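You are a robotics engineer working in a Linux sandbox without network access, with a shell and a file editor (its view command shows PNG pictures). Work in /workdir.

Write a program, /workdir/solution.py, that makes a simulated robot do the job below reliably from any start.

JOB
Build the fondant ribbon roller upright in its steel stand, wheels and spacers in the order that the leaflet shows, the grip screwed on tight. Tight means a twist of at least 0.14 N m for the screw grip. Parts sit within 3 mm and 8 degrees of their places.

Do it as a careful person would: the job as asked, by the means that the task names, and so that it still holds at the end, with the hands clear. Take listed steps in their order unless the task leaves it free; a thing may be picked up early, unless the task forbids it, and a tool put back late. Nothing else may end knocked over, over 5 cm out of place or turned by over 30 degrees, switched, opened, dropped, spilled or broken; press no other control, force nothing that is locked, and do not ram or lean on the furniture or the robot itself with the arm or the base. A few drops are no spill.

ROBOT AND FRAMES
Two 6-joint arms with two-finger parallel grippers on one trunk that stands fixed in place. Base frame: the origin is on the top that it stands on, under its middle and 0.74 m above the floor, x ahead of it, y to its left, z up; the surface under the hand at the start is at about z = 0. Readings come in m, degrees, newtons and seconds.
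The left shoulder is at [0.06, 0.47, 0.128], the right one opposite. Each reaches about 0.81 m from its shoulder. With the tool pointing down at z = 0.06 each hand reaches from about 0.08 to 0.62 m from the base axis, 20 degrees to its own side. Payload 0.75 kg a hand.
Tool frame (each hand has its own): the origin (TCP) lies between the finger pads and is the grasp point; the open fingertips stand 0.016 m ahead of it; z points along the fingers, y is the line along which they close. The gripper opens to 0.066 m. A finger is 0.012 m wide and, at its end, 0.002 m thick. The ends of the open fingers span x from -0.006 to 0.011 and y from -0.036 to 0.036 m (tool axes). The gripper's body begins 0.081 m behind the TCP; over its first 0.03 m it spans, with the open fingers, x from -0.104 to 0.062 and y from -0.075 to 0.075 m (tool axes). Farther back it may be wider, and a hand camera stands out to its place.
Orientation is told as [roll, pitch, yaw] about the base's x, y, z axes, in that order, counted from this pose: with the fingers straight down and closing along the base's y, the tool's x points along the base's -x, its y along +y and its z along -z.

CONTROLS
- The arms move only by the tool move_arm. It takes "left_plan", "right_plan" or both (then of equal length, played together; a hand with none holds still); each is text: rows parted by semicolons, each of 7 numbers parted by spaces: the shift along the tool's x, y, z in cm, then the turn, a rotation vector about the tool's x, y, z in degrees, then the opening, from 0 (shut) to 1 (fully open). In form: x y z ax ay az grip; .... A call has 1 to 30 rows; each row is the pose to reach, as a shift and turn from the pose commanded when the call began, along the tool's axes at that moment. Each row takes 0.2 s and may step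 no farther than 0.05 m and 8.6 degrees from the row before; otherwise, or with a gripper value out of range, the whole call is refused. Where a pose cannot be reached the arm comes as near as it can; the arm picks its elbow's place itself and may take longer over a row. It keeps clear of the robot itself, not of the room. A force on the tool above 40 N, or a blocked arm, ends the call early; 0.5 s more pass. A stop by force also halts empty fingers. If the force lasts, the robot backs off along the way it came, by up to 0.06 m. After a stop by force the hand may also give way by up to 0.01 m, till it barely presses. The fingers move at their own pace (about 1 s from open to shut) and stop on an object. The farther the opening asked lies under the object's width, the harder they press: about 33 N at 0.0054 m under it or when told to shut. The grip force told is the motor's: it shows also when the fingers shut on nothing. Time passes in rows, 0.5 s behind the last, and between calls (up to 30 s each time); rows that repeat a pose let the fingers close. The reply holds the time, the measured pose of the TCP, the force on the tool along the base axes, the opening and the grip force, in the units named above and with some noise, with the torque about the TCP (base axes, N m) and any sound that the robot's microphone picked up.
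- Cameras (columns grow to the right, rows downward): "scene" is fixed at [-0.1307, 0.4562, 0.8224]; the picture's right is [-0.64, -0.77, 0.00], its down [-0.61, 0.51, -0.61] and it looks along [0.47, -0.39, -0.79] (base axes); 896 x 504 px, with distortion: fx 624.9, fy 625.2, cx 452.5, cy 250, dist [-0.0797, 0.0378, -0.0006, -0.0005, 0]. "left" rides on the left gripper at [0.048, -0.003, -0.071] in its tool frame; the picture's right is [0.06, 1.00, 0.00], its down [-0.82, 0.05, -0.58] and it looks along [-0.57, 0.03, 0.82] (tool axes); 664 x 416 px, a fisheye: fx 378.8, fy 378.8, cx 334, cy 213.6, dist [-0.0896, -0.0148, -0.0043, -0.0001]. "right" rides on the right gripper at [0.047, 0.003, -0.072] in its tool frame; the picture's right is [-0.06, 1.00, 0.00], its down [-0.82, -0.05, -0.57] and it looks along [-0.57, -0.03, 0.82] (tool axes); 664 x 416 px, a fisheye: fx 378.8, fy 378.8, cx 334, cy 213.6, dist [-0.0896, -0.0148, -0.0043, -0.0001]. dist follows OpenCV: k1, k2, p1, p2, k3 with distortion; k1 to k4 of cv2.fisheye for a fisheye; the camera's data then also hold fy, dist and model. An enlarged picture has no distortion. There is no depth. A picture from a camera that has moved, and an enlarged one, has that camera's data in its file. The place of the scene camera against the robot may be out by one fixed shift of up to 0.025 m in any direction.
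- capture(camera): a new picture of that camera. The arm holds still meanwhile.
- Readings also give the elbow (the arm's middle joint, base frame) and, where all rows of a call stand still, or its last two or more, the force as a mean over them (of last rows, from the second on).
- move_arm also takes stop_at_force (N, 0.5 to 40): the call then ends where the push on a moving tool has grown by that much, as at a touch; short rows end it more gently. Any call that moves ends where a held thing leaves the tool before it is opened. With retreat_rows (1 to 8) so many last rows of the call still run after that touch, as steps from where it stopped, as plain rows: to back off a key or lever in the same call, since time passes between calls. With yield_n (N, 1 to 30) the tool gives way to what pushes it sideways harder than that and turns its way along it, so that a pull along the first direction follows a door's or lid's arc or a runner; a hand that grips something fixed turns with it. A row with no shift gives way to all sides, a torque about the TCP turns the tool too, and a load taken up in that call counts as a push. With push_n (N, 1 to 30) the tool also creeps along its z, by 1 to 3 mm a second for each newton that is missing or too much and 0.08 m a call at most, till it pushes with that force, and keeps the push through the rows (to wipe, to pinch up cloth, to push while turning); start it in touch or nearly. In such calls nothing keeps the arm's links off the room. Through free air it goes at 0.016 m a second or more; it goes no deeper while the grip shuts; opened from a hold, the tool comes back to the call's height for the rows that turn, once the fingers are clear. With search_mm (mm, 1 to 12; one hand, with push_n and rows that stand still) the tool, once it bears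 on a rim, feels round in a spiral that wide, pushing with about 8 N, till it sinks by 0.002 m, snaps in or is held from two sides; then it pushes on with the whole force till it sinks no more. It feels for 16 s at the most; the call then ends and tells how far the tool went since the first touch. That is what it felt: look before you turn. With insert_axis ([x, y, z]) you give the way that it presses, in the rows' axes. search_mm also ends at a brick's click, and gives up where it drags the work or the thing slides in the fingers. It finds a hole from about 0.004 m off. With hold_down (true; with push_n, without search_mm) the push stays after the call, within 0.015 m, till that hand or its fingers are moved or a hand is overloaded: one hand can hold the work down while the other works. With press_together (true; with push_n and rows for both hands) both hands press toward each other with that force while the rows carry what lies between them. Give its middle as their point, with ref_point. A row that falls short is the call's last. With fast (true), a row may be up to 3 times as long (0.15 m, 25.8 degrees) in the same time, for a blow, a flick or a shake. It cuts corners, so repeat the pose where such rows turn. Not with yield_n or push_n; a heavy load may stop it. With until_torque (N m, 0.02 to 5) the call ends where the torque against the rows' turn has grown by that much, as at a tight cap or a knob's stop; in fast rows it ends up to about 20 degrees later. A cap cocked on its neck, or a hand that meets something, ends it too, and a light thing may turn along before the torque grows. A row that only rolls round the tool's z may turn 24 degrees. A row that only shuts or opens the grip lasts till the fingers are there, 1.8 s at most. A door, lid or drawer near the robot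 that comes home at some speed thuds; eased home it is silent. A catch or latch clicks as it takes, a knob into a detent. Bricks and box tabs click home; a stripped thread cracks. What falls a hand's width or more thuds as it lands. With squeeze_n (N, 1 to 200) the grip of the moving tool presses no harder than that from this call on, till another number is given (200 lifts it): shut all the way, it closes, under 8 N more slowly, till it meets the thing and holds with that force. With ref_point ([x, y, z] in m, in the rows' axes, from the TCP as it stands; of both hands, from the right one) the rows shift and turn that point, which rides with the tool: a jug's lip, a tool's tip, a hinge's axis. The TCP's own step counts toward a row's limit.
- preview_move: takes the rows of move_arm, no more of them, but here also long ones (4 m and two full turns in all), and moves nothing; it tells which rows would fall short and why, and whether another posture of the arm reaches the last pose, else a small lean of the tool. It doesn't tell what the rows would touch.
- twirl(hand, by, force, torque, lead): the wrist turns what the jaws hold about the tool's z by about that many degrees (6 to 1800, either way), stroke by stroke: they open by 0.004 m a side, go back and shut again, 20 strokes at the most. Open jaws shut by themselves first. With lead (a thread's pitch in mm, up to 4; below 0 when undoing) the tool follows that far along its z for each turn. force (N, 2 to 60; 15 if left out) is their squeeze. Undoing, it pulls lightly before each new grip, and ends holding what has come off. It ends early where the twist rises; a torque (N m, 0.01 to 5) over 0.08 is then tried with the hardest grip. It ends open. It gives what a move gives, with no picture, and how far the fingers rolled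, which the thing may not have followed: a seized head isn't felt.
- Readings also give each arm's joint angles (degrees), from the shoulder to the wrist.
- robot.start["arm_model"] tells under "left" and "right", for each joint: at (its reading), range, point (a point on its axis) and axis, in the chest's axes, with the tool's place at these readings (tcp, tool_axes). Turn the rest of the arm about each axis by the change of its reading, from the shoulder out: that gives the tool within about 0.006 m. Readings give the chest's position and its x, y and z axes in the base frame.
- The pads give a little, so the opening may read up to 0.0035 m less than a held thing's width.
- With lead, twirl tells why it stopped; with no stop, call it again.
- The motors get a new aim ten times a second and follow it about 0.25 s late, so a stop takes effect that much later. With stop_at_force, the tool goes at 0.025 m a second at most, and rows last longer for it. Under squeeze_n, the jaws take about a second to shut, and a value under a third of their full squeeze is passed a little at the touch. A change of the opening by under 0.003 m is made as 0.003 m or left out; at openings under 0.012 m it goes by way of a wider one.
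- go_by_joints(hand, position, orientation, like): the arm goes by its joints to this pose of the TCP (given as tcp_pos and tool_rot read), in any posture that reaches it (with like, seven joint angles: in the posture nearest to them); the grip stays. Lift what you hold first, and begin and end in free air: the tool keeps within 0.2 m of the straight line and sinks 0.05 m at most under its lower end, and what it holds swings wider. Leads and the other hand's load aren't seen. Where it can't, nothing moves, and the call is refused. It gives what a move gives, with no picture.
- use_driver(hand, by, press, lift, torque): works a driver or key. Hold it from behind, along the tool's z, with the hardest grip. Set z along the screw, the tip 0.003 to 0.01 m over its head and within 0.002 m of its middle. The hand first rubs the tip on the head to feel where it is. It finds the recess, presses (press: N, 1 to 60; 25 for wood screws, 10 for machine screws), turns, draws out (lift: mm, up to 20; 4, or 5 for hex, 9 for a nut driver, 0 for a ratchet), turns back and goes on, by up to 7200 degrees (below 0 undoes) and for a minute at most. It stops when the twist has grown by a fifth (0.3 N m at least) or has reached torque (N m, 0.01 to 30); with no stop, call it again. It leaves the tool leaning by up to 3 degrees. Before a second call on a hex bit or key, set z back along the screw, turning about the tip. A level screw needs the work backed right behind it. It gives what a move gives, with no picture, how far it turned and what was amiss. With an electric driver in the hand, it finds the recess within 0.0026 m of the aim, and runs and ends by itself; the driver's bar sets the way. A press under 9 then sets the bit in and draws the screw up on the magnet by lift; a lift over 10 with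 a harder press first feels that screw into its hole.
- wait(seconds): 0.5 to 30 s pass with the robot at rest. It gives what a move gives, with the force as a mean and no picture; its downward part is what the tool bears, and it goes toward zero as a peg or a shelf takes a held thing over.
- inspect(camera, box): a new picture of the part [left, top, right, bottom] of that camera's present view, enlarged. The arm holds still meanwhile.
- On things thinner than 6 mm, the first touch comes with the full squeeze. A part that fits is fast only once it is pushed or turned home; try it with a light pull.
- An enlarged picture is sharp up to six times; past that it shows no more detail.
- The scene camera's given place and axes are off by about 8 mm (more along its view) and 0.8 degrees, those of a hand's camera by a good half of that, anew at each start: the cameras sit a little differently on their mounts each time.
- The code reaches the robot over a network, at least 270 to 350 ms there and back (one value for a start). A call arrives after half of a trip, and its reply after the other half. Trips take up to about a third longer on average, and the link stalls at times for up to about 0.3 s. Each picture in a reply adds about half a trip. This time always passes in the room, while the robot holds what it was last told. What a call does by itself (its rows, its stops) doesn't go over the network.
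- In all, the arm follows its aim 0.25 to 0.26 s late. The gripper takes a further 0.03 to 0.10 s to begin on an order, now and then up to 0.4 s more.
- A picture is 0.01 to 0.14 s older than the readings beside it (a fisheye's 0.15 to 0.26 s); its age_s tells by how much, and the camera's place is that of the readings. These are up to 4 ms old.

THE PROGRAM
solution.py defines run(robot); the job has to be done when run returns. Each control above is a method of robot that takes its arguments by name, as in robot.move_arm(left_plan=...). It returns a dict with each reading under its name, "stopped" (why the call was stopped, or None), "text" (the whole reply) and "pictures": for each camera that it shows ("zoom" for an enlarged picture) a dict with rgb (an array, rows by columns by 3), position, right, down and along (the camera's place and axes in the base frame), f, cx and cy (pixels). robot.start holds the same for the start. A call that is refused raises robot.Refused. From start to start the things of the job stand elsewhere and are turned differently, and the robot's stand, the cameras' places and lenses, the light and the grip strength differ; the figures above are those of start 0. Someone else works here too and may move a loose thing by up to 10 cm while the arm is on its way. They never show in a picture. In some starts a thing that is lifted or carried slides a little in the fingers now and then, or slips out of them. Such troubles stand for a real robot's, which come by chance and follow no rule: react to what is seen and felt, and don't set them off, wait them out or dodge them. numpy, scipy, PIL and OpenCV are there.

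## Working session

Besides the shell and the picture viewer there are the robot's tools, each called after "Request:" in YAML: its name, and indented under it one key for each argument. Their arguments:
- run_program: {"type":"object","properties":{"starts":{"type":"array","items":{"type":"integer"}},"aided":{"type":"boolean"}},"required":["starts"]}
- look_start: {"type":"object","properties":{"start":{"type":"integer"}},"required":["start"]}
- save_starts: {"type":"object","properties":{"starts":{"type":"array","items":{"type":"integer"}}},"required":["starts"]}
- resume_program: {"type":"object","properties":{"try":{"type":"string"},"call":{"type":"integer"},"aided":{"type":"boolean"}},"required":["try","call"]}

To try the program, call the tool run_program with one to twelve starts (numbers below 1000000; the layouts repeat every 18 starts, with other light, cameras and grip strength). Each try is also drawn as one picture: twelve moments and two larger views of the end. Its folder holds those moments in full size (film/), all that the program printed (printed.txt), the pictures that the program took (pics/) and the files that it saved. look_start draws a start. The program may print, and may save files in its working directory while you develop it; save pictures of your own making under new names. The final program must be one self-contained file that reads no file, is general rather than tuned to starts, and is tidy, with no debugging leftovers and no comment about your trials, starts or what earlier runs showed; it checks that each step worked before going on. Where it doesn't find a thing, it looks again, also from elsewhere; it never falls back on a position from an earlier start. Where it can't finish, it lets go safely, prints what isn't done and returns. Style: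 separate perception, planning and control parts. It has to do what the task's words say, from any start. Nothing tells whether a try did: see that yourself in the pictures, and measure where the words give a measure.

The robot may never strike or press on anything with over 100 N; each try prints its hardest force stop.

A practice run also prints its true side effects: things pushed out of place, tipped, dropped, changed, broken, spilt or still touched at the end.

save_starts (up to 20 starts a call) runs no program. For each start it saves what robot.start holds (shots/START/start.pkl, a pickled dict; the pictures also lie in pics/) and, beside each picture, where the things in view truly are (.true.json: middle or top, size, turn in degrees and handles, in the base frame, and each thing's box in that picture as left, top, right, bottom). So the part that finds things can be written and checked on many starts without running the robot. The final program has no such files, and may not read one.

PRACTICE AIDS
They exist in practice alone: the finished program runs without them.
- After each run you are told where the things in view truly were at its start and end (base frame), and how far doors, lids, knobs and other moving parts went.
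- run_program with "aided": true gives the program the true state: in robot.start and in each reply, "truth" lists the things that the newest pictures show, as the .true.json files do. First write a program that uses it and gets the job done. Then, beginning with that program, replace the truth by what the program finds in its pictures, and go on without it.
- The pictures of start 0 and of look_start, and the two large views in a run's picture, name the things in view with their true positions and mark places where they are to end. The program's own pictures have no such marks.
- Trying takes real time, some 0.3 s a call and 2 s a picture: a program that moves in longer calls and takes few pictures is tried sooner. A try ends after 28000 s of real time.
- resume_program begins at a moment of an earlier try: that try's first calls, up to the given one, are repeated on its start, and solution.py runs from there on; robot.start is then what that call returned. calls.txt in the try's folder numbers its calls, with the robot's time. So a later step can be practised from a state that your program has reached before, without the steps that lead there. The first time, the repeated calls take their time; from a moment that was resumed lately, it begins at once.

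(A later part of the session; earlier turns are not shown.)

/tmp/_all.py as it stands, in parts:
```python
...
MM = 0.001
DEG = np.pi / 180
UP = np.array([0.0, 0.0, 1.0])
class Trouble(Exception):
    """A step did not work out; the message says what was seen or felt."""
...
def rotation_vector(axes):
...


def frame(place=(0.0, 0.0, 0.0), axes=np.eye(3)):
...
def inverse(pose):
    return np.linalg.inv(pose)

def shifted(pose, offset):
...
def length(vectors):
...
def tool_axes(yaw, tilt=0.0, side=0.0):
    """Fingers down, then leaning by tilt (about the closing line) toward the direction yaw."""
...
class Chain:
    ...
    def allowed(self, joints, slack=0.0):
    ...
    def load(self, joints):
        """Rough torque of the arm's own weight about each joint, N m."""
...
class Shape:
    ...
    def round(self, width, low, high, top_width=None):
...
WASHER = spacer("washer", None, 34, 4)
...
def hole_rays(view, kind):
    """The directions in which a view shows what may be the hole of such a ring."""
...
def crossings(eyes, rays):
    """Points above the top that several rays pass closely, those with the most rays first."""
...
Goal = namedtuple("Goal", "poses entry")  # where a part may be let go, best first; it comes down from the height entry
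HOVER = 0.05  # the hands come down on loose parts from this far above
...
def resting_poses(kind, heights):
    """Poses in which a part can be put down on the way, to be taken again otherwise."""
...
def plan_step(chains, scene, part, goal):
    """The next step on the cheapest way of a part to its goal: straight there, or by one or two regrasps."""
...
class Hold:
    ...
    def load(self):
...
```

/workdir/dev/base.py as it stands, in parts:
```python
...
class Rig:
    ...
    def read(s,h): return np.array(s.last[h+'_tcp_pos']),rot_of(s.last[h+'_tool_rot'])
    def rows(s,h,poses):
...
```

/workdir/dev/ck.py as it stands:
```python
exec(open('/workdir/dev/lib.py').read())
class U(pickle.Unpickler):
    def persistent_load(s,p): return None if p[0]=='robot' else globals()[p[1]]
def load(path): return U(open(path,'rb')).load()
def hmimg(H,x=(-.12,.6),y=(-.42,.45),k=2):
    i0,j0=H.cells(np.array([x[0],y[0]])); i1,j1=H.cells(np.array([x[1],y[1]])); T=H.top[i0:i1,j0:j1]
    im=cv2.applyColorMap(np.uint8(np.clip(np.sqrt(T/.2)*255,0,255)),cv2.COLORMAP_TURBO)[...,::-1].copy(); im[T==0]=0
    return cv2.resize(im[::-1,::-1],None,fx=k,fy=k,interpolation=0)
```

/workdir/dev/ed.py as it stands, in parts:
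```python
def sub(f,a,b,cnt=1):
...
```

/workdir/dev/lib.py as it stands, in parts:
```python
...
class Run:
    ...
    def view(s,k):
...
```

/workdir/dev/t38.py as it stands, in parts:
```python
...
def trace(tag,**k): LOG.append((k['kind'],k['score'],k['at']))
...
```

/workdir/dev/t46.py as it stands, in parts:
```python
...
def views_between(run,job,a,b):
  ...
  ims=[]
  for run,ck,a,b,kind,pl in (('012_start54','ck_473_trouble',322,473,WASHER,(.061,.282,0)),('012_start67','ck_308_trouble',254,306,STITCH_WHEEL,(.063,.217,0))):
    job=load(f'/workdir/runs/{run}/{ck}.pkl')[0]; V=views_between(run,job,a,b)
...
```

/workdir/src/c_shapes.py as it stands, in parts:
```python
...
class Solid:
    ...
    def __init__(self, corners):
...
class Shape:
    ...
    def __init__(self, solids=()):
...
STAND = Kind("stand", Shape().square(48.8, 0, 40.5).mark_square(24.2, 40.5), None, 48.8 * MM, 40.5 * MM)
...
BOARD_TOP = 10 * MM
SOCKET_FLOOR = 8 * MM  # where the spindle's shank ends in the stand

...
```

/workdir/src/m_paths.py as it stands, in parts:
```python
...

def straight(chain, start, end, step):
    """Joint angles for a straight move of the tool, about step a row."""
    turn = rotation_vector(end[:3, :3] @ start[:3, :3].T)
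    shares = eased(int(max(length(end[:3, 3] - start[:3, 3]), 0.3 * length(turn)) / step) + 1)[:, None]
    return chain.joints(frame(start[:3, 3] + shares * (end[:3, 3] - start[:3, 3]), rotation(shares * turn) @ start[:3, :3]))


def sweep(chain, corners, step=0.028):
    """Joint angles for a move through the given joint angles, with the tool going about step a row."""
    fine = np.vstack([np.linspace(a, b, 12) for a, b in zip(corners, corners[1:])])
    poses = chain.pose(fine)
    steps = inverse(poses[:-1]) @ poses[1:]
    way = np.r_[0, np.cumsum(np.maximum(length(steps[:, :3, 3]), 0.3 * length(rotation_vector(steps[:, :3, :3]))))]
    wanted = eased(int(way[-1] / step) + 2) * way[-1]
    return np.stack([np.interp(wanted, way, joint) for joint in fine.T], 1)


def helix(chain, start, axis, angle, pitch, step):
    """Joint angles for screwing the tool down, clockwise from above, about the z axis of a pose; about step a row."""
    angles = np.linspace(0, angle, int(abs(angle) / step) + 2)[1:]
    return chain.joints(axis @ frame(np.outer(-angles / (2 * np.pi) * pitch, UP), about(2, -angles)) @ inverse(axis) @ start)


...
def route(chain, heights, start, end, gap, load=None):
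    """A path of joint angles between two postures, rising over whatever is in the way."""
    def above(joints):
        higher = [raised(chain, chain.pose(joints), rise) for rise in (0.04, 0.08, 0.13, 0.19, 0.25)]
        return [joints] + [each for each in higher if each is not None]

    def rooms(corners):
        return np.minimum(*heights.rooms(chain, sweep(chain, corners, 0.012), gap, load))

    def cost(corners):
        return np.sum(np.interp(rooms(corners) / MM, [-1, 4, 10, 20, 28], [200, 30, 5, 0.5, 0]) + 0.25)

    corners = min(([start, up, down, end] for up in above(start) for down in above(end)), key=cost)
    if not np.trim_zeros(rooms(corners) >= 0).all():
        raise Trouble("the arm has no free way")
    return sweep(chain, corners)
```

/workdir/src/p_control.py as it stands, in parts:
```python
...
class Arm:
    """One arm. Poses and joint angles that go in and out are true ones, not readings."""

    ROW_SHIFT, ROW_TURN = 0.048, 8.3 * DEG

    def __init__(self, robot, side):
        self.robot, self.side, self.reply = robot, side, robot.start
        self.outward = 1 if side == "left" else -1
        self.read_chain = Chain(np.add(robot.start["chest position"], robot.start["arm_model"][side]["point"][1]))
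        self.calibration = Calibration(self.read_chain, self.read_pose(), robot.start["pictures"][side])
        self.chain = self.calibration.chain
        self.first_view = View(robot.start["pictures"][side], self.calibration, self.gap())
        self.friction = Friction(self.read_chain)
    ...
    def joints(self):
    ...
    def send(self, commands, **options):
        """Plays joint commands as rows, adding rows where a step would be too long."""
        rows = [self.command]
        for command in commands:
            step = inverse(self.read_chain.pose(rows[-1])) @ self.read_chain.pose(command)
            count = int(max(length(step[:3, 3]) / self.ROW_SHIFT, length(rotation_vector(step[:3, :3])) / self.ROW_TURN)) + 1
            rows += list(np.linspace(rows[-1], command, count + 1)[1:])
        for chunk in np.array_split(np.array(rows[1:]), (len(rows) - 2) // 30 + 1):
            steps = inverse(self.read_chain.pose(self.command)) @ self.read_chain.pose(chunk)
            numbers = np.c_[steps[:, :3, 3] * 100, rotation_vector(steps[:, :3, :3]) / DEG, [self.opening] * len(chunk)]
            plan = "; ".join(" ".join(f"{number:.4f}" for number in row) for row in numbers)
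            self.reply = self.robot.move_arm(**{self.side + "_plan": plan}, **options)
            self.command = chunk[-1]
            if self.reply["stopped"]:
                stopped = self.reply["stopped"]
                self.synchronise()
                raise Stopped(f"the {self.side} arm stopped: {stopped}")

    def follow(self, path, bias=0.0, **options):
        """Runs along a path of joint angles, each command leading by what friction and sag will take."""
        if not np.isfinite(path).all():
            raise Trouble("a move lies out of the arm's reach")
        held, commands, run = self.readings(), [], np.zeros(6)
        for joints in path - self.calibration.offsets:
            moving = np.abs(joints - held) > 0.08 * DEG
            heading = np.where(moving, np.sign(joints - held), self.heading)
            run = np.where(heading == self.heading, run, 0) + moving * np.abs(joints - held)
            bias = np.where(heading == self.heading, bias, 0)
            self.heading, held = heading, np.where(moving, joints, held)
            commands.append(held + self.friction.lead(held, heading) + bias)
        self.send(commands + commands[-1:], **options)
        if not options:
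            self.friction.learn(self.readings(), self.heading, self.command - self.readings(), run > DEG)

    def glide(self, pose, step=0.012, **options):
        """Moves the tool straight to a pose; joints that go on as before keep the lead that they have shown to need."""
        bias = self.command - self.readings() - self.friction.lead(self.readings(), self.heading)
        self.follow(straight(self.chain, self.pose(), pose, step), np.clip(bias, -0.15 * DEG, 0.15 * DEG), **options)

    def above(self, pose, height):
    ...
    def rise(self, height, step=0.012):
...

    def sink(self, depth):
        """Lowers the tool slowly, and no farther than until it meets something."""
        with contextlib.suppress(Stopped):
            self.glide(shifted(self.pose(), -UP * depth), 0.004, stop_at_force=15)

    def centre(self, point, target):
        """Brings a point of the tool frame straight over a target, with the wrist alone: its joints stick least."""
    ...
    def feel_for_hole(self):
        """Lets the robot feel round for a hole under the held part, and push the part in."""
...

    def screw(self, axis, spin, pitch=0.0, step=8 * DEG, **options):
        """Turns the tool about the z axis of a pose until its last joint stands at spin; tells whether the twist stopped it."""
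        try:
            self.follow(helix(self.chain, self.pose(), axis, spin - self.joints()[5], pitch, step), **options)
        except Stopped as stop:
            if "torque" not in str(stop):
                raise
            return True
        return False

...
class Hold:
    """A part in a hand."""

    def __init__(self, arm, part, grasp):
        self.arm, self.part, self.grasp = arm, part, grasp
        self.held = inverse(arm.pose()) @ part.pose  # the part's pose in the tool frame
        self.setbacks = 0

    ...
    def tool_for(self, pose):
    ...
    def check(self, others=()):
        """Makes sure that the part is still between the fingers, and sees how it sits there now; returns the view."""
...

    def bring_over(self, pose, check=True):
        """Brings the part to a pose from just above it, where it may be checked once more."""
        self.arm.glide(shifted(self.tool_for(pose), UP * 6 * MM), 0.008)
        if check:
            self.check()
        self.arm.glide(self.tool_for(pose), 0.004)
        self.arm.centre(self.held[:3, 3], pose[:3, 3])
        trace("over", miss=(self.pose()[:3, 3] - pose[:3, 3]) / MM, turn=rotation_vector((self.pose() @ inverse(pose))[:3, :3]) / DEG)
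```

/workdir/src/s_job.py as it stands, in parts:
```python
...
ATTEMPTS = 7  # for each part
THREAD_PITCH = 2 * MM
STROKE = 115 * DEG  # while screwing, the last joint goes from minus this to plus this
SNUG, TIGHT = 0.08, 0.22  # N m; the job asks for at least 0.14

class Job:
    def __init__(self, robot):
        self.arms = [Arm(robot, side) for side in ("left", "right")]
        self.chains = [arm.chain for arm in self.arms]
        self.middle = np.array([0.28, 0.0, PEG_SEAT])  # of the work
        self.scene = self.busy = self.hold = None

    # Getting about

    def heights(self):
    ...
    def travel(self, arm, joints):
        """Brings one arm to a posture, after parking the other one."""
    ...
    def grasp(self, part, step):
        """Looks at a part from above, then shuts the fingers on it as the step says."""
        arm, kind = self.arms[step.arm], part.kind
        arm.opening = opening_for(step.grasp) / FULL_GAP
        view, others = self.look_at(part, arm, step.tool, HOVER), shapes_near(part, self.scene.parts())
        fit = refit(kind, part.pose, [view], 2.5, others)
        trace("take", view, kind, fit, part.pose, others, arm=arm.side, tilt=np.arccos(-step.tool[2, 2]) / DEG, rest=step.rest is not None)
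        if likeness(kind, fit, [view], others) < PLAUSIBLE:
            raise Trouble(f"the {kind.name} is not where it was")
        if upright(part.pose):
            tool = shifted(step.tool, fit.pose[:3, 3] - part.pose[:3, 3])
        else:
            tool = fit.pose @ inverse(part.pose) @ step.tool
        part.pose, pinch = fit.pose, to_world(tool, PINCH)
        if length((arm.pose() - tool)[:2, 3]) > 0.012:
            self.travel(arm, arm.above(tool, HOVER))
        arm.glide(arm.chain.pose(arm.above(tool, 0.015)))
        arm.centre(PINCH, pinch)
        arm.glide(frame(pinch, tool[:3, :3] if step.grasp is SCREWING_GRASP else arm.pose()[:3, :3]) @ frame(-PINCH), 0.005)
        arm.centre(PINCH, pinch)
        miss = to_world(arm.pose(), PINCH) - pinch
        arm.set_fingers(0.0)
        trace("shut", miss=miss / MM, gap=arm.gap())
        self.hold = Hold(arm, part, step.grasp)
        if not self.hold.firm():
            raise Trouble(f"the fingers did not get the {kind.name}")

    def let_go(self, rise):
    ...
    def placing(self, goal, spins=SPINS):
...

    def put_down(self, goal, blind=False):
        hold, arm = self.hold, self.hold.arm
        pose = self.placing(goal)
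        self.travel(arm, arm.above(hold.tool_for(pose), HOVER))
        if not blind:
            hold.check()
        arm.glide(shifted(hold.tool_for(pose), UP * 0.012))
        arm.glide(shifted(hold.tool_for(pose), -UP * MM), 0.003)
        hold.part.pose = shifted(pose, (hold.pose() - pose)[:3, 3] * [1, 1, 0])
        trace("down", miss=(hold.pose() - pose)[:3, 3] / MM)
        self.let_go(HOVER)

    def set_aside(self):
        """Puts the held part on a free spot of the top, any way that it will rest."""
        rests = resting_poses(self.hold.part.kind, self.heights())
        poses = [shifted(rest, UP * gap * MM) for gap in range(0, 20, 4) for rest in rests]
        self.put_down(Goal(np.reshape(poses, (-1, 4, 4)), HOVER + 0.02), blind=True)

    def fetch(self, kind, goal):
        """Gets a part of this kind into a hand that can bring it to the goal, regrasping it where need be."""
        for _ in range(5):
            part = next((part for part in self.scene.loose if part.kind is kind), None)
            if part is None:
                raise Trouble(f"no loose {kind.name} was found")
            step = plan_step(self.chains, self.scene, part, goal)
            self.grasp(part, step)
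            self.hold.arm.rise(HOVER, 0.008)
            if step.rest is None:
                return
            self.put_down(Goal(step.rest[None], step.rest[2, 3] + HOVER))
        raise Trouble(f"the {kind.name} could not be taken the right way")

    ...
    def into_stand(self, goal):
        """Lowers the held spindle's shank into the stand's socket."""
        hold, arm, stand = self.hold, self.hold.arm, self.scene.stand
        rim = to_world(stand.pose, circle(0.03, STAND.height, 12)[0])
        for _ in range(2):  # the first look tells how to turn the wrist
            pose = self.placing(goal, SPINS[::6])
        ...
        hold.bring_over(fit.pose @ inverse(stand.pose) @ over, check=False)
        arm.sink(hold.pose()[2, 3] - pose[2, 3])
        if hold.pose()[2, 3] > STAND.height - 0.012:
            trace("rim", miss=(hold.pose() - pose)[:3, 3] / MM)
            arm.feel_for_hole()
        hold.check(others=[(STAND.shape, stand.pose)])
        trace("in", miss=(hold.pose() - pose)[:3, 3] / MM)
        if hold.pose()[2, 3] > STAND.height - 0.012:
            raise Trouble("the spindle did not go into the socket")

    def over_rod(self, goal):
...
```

View /tmp/m.png

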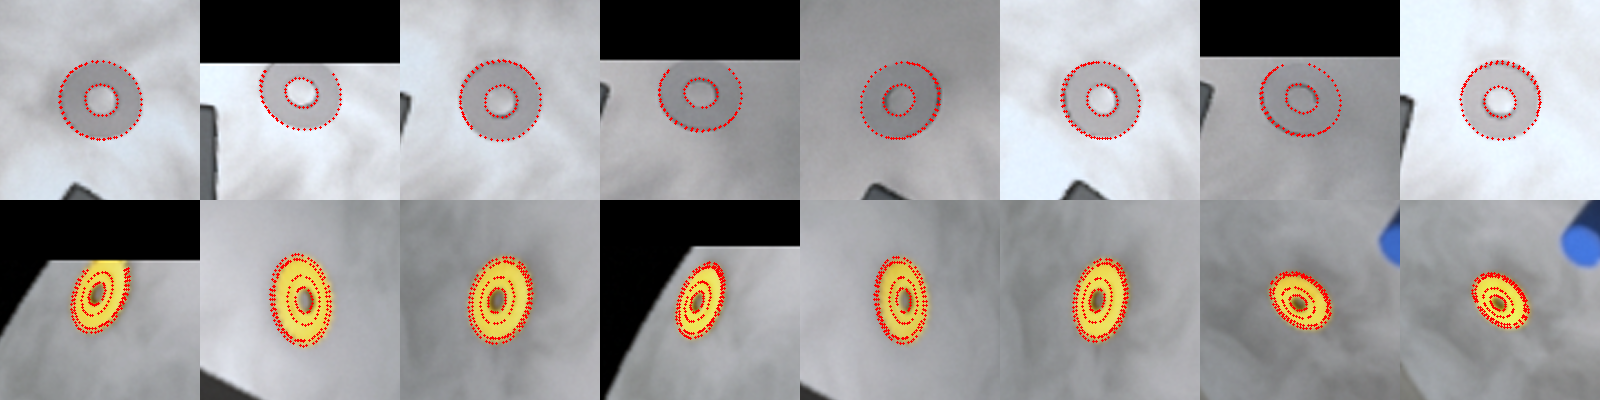

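```bash
cd /workdir && export OMP_NUM_THREADS=1 OPENBLAS_NUM_THREADS=1 && cat > dev/t47.py <<'E'
__name__='x'; exec(open('/workdir/dev/t46.py').read())
job=load('/workdir/runs/012_start54/ck_473_trouble.pkl')[0]; V=views_between('012_start54',job,322,473); kind=WASHER
for vs in (V[:24],V[:36]):
    t=time.time()
    sight=np.reshape([(view.eye, ray) for view in vs for ray in hole_rays(view, kind)], (-1, 2, 3)); print(len(sight),(length(np.cross(np.array([.0626,.282,.004])-sight[:,0],sight[:,1]))<.003).sum())
    H=crossings(*sight.swapaxes(0,1)); print((np.array(H)*1000).round().tolist()[:30],len(H),time.time()-t)
E
python dev/t47.py; cat src/e_rings.py
```

```text
335 4
[[245.0, 166.0, 24.0], [243.0, -124.0, 23.0], [239.0, -62.0, 23.0], [309.0, -120.0, 23.0], [176.0, -127.0, 23.0], [306.0, -59.0, 24.0], [173.0, -65.0, 23.0], [158.0, 142.0, 24.0], [309.0, 271.0, 24.0], [223.0, 247.0, 23.0], [475.0, 86.0, 22.0], [135.0, 223.0, 22.0], [294.0, 29.0, 4.0], [403.0, -28.0, 6.0], [299.0, 104.0, 5.0], [145.0, -41.0, 4.0], [407.0, -139.0, 9.0], [377.0, 168.0, 9.0], [337.0, 315.0, 9.0], [152.0, -153.0, 6.0], [130.0, 98.0, 4.0], [483.0, 82.0, 35.0], [63.0, 282.0, 4.0], [292.0, 28.0, 21.0], [482.0, -13.0, 26.0], [277.0, 38.0, 39.0], [524.0, -249.0, 73.0], [244.0, 166.0, 8.0], [158.0, -36.0, 63.0], [152.0, 154.0, -3.0]] 44 6.772961616516113
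500 10
[[245.0, 166.0, 24.0], [239.0, -62.0, 23.0], [243.0, -124.0, 23.0], [158.0, 142.0, 24.0], [173.0, -65.0, 23.0], [309.0, -120.0, 23.0], [306.0, -59.0, 24.0], [177.0, -127.0, 22.0], [309.0, 271.0, 25.0], [223.0, 247.0, 23.0], [135.0, 223.0, 24.0], [63.0, 282.0, 5.0], [130.0, 98.0, 5.0], [299.0, 105.0, 6.0], [476.0, 86.0, 22.0], [337.0, 315.0, 9.0], [378.0, 168.0, 9.0], [407.0, -139.0, 9.0], [294.0, 29.0, 4.0], [403.0, -28.0, 6.0], [152.0, -154.0, 5.0], [145.0, -41.0, 4.0], [485.0, 83.0, 34.0], [492.0, -2.0, 44.0], [158.0, 142.0, 8.0], [482.0, -13.0, 26.0], [292.0, 28.0, 21.0], [477.0, 63.0, 25.0], [275.0, 57.0, 58.0], [507.0, 161.0, 86.0]] 77 10.010708808898926
# ----------------------------------------------------------------------------
# Perception: finding the rings
# ----------------------------------------------------------------------------

WORK_AREA = np.array([[-0.15, -0.55], [0.70, 0.55]])  # corners of the part of the top that is searched


def level_grid(low, high, z, step):
    x, y = np.meshgrid(np.arange(low[0], high[0], step), np.arange(low[1], high[1], step), indexing="ij")
    return np.stack([x, y, np.full_like(x, z)], -1)


def peaks(score, apart, least):
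    """Indices of the local maxima of a map, best first."""
    found = np.argwhere((score == ndimage.maximum_filter(score, apart)) & (score > least))
    return [tuple(index) for index in found[np.argsort(-score[tuple(found.T)])]]


def band_mean(image, inner, outer, twist=None):
    """Mean over a ring-shaped band (radii in pixels) round each pixel, weighted by twist(2 x bearing)."""
    span = np.arange(-int(outer) - 1, int(outer) + 2)
    radius = np.hypot(span[:, None], span)
    band = np.clip(radius - inner + 0.5, 0, 1) * np.clip(outer - radius + 0.5, 0, 1)
    weight = 1 if twist is None else twist(2 * np.arctan2(span, span[:, None]))
    return cv2.filter2D(image, -1, (band * weight / band.sum()).astype(np.float32))


class PlanView:
    """A view redrawn as if from straight above, one pixel a millimetre, true at one height."""

    def __init__(self, view, z):
        radius = 1.2 * (view.eye[2] - z)
        low, high = (np.rint((np.clip(view.eye[:2] + reach, *WORK_AREA) - WORK_AREA[0]) / MM).astype(int) for reach in (-radius, radius))
        self.window = slice(low[0], high[0]), slice(low[1], high[1])
        self.points = level_grid(WORK_AREA[0] + low * MM, WORK_AREA[0] + (high - 0.5) * MM, z, MM)
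        self.rgb = view.sample(view.rgb, self.points)
        self.valid = view.sample(view.clear_mask, self.points, cv2.INTER_NEAREST).astype(np.float32)
        self.valid *= length(self.points[..., :2] - view.eye[:2]) < radius
        image = cv2.GaussianBlur(np.log(self.rgb.astype(np.float32) + 25), (0, 0), 0.7)
        dx, dy = np.gradient(image, axis=(0, 1))
        xx, yy, xy = (dx * dx).mean(-1), (dy * dy).mean(-1), (dx * dy).mean(-1)
        self.lean = [self.valid * part / (xx + yy + 0.03**2) for part in (xx - yy, 2 * xy)]

    def roundness(self, radius):
        """How well edges run round each pixel at this radius in mm, up to 1."""
        return sum(band_mean(lean, radius - 1.2, radius + 1.2, twist) for lean, twist in zip(self.lean, (np.cos, np.sin)))


Sighting = namedtuple("Sighting", "kind pixel")  # pixel: where the middle of the ring's underside appears


def spot_rings(view, seat):
    """The rings in a view that lie flat at about the height seat."""
    plan = PlanView(view, seat + 5 * MM)
    hole, guesses = plan.roundness(BORE / 2), []
    for kind in RINGS:
        radius = kind.width / 2 / MM * (view.eye[2] - seat - 5 * MM) / (view.eye[2] - seat - kind.height)
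        colour = tint(plan.rgb, kind.hue) * plan.valid
        rim = plan.roundness(radius) if kind.hue is None else 1 - band_mean(colour, radius + 2, radius + 5)
        score = np.clip(hole, 0, 1) * np.clip(rim, 0, 1) * band_mean(colour, 9, radius - 3)**3
        for index in peaks(score, 21, 0.27):
            guesses.append((score[index], kind, view.at_height(view.project(plan.points[index]), seat + kind.height)))
    sightings, taken = [], []
    for _, kind, top in sorted(guesses, key=lambda guess: -guess[0])[:24]:
        if all(length(top - other) > 0.025 for other in taken):
            fit = fit_shape(kind.shape, frame(top - UP * kind.height), [view], freedom((1.5, 1.5, 0)))
            if fit.support > 0.3 and fit.count > 50:
                taken.append(top)
                sightings.append(Sighting(kind, view.project(fit.pose[:3, 3])))
    return sightings
```

```bash
cd /workdir && python - <<'E'
import re,glob,numpy as np
for f in sorted(glob.glob('runs/012_*/trace.txt')):
    o=[];arm='?'
    for l in open(f):
        if l.startswith(' take'): arm=re.search('arm=(.)',l).group(1)
        if l.startswith(' tip'):
            m=np.array(re.search(r'moved \[(.*?)\]',l).group(1).split(),float); s=float(re.search('sup (.*?)/',l).group(1)); o.append(f'{arm}{m[0]:.1f},{m[1]:.1f}({s*10:.0f})')
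    print(f[14:16],*o)
E
```

```text
54 l-2.2,-1.2(3) l-0.6,-2.3(8) l-1.9,-1.7(6) l-0.8,-2.0(7) l-1.8,-1.1(5) l-1.8,-1.2(5) r0.2,-0.8(5) l-0.9,-2.4(7) r-0.1,-0.9(5) l-0.7,-2.6(7)
56 l2.0,2.6(4) l1.2,2.3(4) l1.4,2.8(4) l1.0,1.9(5) l1.4,2.0(4) l1.3,1.9(6) l1.4,2.1(5) l1.6,1.8(6) l1.3,2.5(6) l1.4,1.7(6) r0.8,0.1(6) l1.4,1.8(5) l0.4,2.1(4)
57 l1.7,-0.5(2) l1.7,-0.5(3) l1.5,-0.5(5) l-0.2,3.2(1) l1.3,-0.6(1) l1.1,-0.5(4) l1.2,-0.5(2) l1.0,-0.3(5) l1.1,-0.3(4) l1.0,-0.5(5) l0.4,1.0(1) l1.4,-0.3(5)
58 l0.5,0.0(4) l0.8,-0.2(5) l1.0,0.0(3) l0.9,0.4(5) l1.2,0.2(3) l1.1,0.2(5) l1.2,0.1(5) l0.9,0.2(6) l1.1,0.1(3) l0.7,-0.2(6) l1.0,0.2(5) l1.1,-0.1(5)
60 l2.1,-0.4(5) l1.7,-0.1(5) l1.9,-0.3(3) l1.7,0.1(5) l1.8,0.1(5) l2.0,0.0(6) l2.0,0.3(4) l1.9,-0.3(6) l1.8,0.2(3) l1.9,-0.3(6) l1.9,-0.3(7) l1.6,-0.0(5)
62 r-0.7,-0.1(5) l0.1,0.1(7) r-1.0,0.1(3) l0.9,0.7(3) r-0.6,-0.1(4) r-0.8,-0.3(2) l0.8,0.8(3) r-0.5,-0.3(3) l0.6,-0.2(7) r-0.9,-0.2(4) l0.4,0.0(7) l0.2,0.7(7) l0.2,1.3(3) l0.6,0.9(4)
66 r-1.8,-1.2(5) r-1.5,-1.1(6) r-1.7,-0.9(5) l-0.3,-2.1(4) r-1.4,0.0(5) l0.0,-1.2(4) r-1.6,-0.4(5) l0.2,-0.6(2) r-1.3,-0.1(4) l0.3,-0.9(3) r-1.3,-0.2(5) r-1.2,-0.3(5)
67 r0.8,-1.6(4) l-1.1,-0.8(3) l-0.8,-0.4(4) l-1.0,-0.7(4) r0.2,-1.8(4) l-1.0,-0.5(5) r1.3,-1.9(4) l-0.8,-0.8(4) l-1.3,-0.9(4) l-1.1,-0.9(4)
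68 l-1.5,0.8(5) l-1.2,1.0(6) l-0.6,1.1(4) l-1.3,-0.2(4) l-1.2,0.9(6) l-1.2,1.2(5) l-1.0,0.7(6) l-1.2,0.7(5) l-1.3,0.7(6) l-1.4,0.7(5) l-1.1,0.6(6) l-1.2,0.6(6) l-1.0,0.6(6)
71 l2.7,1.3(4) l2.9,1.3(4) l0.7,0.8(4) l2.5,1.3(4) l2.3,1.6(4) l2.1,1.1(5) l2.0,1.1(3) l2.5,1.2(6) r-1.4,-0.4(7) l2.0,1.1(6) l2.2,1.1(5) l2.5,1.2(5)
```

```bash
cd /workdir && cat dev/ed.py && cat > /tmp/e1.py <<'E'
exec(open('/workdir/dev/ed.py').read())
P='/workdir/src/p_control.py'; J='/workdir/src/s_job.py'
sub(P,'''        for command in commands:
            step = inverse(self.read_chain.pose(rows[-1])) @ self.read_chain.pose(command)
            count = int(max(length(step[:3, 3]) / self.ROW_SHIFT, length(rotation_vector(step[:3, :3])) / self.ROW_TURN)) + 1
            rows += list(np.linspace(rows[-1], command, count + 1)[1:])
''','''        for command in commands:
            splits = (np.linspace(rows[-1], command, count) for count in itertools.count(2))
            rows += list(next(split for split in splits if strides(self.read_chain, split).max() < self.LONGEST_ROW)[1:])
''')
sub(P,'''    ROW_SHIFT, ROW_TURN = 0.048, 8.3 * DEG
''','''    LONGEST_ROW = 0.044  # as a stride, it also keeps a row's turn under 8.6 degrees
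''')
M='/workdir/src/m_paths.py'
sub(M,'''def straight(chain''','''def strides(chain, path):
    """How far the tool goes in each step of a path of joint angles, counting a radian of its turn as 0.3 m."""
    poses = chain.pose(path)
    steps = inverse(poses[:-1]) @ poses[1:]
    return np.maximum(length(steps[:, :3, 3]), 0.3 * length(rotation_vector(steps[:, :3, :3])))


def straight(chain''')
sub(M,'''    poses = chain.pose(fine)
    steps = inverse(poses[:-1]) @ poses[1:]
    way = np.r_[0, np.cumsum(np.maximum(length(steps[:, :3, 3]), 0.3 * length(rotation_vector(steps[:, :3, :3]))))]
''','''    way = np.r_[0, np.cumsum(strides(chain, fine))]
''')
sub(M,'''    """A path of joint angles between two postures, rising over whatever is in the way."""''','''    """A path of joint angles between two postures, rising over whatever is in the way, or going round by the front."""''')
sub(M,'''    corners = min(([start, up, down, end] for up in above(start) for down in above(end)), key=cost)
    if not np.trim_zeros(rooms(corners) >= 0).all():
        raise Trouble("the arm has no free way")
    return sweep(chain, corners)
''','''    front = np.r_[chain.joints(frame([0.27, chain.shoulder[1] / 2, 0.28], tool_axes(0)))[:5], (start[5] + end[5]) / 2]
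    for detour in ([], [front]):
        corners = min(([start, up, *detour, down, end] for up in above(start) for down in above(end)), key=cost)
        if np.trim_zeros(rooms(corners) >= 0).all():
            return sweep(chain, corners)
    raise Trouble("the arm has no free way")
''')
sub(P,'''        if not np.isfinite(path).all():
            raise Trouble("a move lies out of the arm's reach")
        held,''','''        held,''')
sub(P,'''        self.follow(straight(self.chain, self.pose(), pose, step), np.clip(bias, -0.15 * DEG, 0.15 * DEG), **options)
''','''        self.follow(self.checked(straight(self.chain, self.pose(), pose, step)), np.clip(bias, -0.15 * DEG, 0.15 * DEG))
''')
sub(P,'''    def glide(self, pose, step=0.012, **options):''','''    def checked(self, path):
        if not self.chain.allowed(path, 12 * DEG).all():
            raise Trouble(f"a move lies out of the {self.side} arm's reach")
        return path

    def glide(self, pose, step=0.012):''')
sub(P,'''    def sink(self, depth):
        """Lowers the tool slowly, and no farther than until it meets something."""
        with contextlib.suppress(Stopped):
            self.glide(shifted(self.pose(), -UP * depth), 0.004, stop_at_force=15)

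''','')
sub(P,'''    def screw(self, axis, spin, pitch=0.0, step=8 * DEG, **options):
        """Turns the tool about the z axis of a pose until its last joint stands at spin; tells whether the twist stopped it."""
        try:
            self.follow(helix(self.chain, self.pose(), axis, spin - self.joints()[5], pitch, step), **options)
''','''    def twist(self):
        """How hard the tool turns clockwise, as seen from above, with the wrist's own friction; N m."""
        return self.reply[self.side + "_torque"][2]

    def screw(self, axis, angle, **options):
        """Screws the tool down about the z axis of a pose; tells whether a rising twist stopped it."""
        try:
            self.follow(self.checked(helix(self.chain, self.pose(), axis, angle)), **options)
''')
sub(M,'''def helix(chain, start, axis, angle, pitch, step):
    """Joint angles for screwing the tool down, clockwise from above, about the z axis of a pose; about step a row."""
    angles = np.linspace(0, angle, int(abs(angle) / step) + 2)[1:]
    return chain.joints(axis @ frame(np.outer(-angles / (2 * np.pi) * pitch, UP),''','''def helix(chain, start, axis, angle):
    """Joint angles for screwing the tool down, clockwise from above, about the z axis of a pose."""
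    angles = np.linspace(0, angle, int(abs(angle) / (8 * DEG)) + 2)[1:]
    return chain.joints(axis @ frame(np.outer(-angles / (2 * np.pi) * THREAD_PITCH, UP),''')
sub('/workdir/src/c_shapes.py','''SOCKET_FLOOR =''','''THREAD_PITCH = 2 * MM
SOCKET_FLOOR =''')
sub(P,'''    def __init__(self, arm, part, grasp):
        self.arm, self.part, self.grasp = arm, part, grasp
''','''    def __init__(self, arm, part, step):
        self.arm, self.part, self.grasp, self.rest = arm, part, step.grasp, step.rest
''')
sub(P,'''    def bring_over(self''','''    def lower(self, height):
        """Takes the part slowly down until it should be at this height; the soft joints give way if it meets something."""
        self.arm.glide(shifted(self.arm.pose(), UP * (height - self.pose()[2, 3])), 0.004)

    def bring_over(self''')
# job
sub(J,'''THREAD_PITCH = 2 * MM
STROKE = 115 * DEG''','''STROKE = 110 * DEG''')
sub(J,'''SNUG, TIGHT = 0.08, 0.22  # N m; the job asks for at least 0.14''','''SNUG, TIGHT = 0.08, 0.19  # N m; the job asks for at least 0.14''')
sub(J,'''        self.scene = self.busy = self.hold = None
''','''        self.scene = self.busy = self.hold = None
        self.tips = {"left": [], "right": []}  # where each hand has seen the rod's tip
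''')
sub(J,'''Hold(arm, part, step.grasp)''','''Hold(arm, part, step)''')
sub(J,'''    def put_down(self, goal, blind=False):
        hold, arm = self.hold, self.hold.arm
        pose = self.placing(goal)
        self.travel(arm, arm.above(hold.tool_for(pose), HOVER))
        if not blind:
            hold.check()
        arm.glide(shifted(hold.tool_for(pose), UP * 0.012))
        arm.glide(shifted(hold.tool_for(pose), -UP * MM), 0.003)
        hold.part.pose = shifted(pose, (hold.pose() - pose)[:3, 3] * [1, 1, 0])
        trace("down", miss=(hold.pose() - pose)[:3, 3] / MM)
        self.let_go(HOVER)

    def set_aside(self):
        """Puts the held part on a free spot of the top, any way that it will rest."""
        rests = resting_poses(self.hold.part.kind, self.heights())
        poses = [shifted(rest, UP * gap * MM) for gap in range(0, 20, 4) for rest in rests]
        self.put_down(Goal(np.reshape(poses, (-1, 4, 4)), HOVER + 0.02), blind=True)
''','''    def put_down(self, rests, blind=False):
        """Lets go of the held part in one of these resting poses, or as little above it as the fingers allow."""
        hold, arm = self.hold, self.hold.arm
        drops = np.repeat(np.arange(5) * 4 * MM, len(rests))
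        poses = shifted(np.reshape(rests * 5, (-1, 4, 4)), np.outer(drops, UP))
        pose = self.placing(Goal(poses, poses[:, 2, 3] + HOVER, drops))
        self.travel(arm, arm.above(hold.tool_for(pose), HOVER))
        if not blind:
            hold.check()
        arm.glide(shifted(hold.tool_for(pose), UP * 0.012))
        arm.glide(shifted(hold.tool_for(pose), -UP * MM), 0.003)
        rest = min(rests, key=lambda rest: length((rest - pose)[:2, 2:].ravel()))
        hold.part.pose = shifted(rest, (hold.pose() - pose)[:3, 3] * [1, 1, 0])
        trace("down", miss=(hold.pose() - pose)[:3, 3] / MM, drop=(pose - rest)[2, 3] / MM)
        self.let_go(HOVER)

    def set_aside(self):
        """Puts the held part on a free spot of the top, any way that it will rest."""
        self.put_down(resting_poses(self.hold.part.kind, self.heights()), blind=True)
''')
sub(J,'''        for _ in range(5):
            part = next((part for part in self.scene.loose if part.kind is kind), None)
            if part is None:
                raise Trouble(f"no loose {kind.name} was found")
            step = plan_step(self.chains, self.scene, part, goal)
            self.grasp(part, step)
            self.hold.arm.rise(HOVER, 0.008)
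            if step.rest is None:
                return
            self.put_down(Goal(step.rest[None], step.rest[2, 3] + HOVER))
''','''        for _ in range(5):
            if self.hold is None:
                part = next((part for part in self.scene.loose if part.kind is kind), None)
                if part is None:
                    raise Trouble(f"no loose {kind.name} was found")
                self.grasp(part, plan_step(self.chains, self.scene, part, goal))
                self.hold.arm.rise(HOVER, 0.008)
            if self.hold.rest is None:
                return
            self.put_down([self.hold.rest])
''')
sub(J,'''        arm.sink(hold.pose()[2, 3] - pose[2, 3])
        if hold.pose()[2, 3] > STAND.height - 0.012:
            trace("rim", miss=(hold.pose() - pose)[:3, 3] / MM)
            arm.feel_for_hole()
        hold.check(others=[(STAND.shape, stand.pose)])
        trace("in", miss=(hold.pose() - pose)[:3, 3] / MM)
        if hold.pose()[2, 3] > STAND.height - 0.012:
            raise Trouble("the spindle did not go into the socket")
''','''        hold.lower(STAND.height - 0.011)
        if hold.pose()[2, 3] > STAND.height - 5 * MM:
            trace("rim", miss=(hold.pose() - pose)[:3, 3] / MM)
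            arm.feel_for_hole()
        for height, depth in ((pose[2, 3], 5 * MM), (None, 0.012)):
            hold.check(others=[(STAND.shape, stand.pose)])
            trace("in", miss=(hold.pose() - pose)[:3, 3] / MM)
            if hold.pose()[2, 3] > STAND.height - depth:
                raise Trouble("the spindle did not go into the socket")
            if height:
                hold.lower(height)
''')
E
python /tmp/e1.py && sed -n '/def into_stand/,/def over_rod/p' src/s_job.py
```

```text
def sub(f,a,b,cnt=1):
    f='/workdir/'+f if not f.startswith('/') else f
    s=open(f).read(); assert a in s,(f,a); open(f,'w').write(s.replace(a,b) if cnt==0 else s.replace(a,b,cnt))
    def into_stand(self, goal):
        """Lowers the held spindle's shank into the stand's socket."""
        hold, arm, stand = self.hold, self.hold.arm, self.scene.stand
        rim = to_world(stand.pose, circle(0.03, STAND.height, 12)[0])
        for _ in range(2):  # the first look tells how to turn the wrist
            pose = self.placing(goal, SPINS[::6])
            over = frame(np.r_[pose[:2, 3], STAND.height + 6 * MM], pose[:3, :3])
            self.look_past(over, rim)
            view = hold.check_shank(rim)
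        fit = fit_shape(STAND.shape, stand.pose, [view], freedom((1.5, 1.5, 0), (0, 0, 1)), [(SPINDLE.shape, hold.pose())])
        trace("stand", view, STAND, fit, stand.pose)
        hold.bring_over(fit.pose @ inverse(stand.pose) @ over, check=False)
        hold.lower(STAND.height - 0.011)
        if hold.pose()[2, 3] > STAND.height - 5 * MM:
            trace("rim", miss=(hold.pose() - pose)[:3, 3] / MM)
            arm.feel_for_hole()
        for height, depth in ((pose[2, 3], 5 * MM), (None, 0.012)):
            hold.check(others=[(STAND.shape, stand.pose)])
            trace("in", miss=(hold.pose() - pose)[:3, 3] / MM)
            if hold.pose()[2, 3] > STAND.height - depth:
                raise Trouble("the spindle did not go into the socket")
            if height:
                hold.lower(height)

    def over_rod(self, goal):
```

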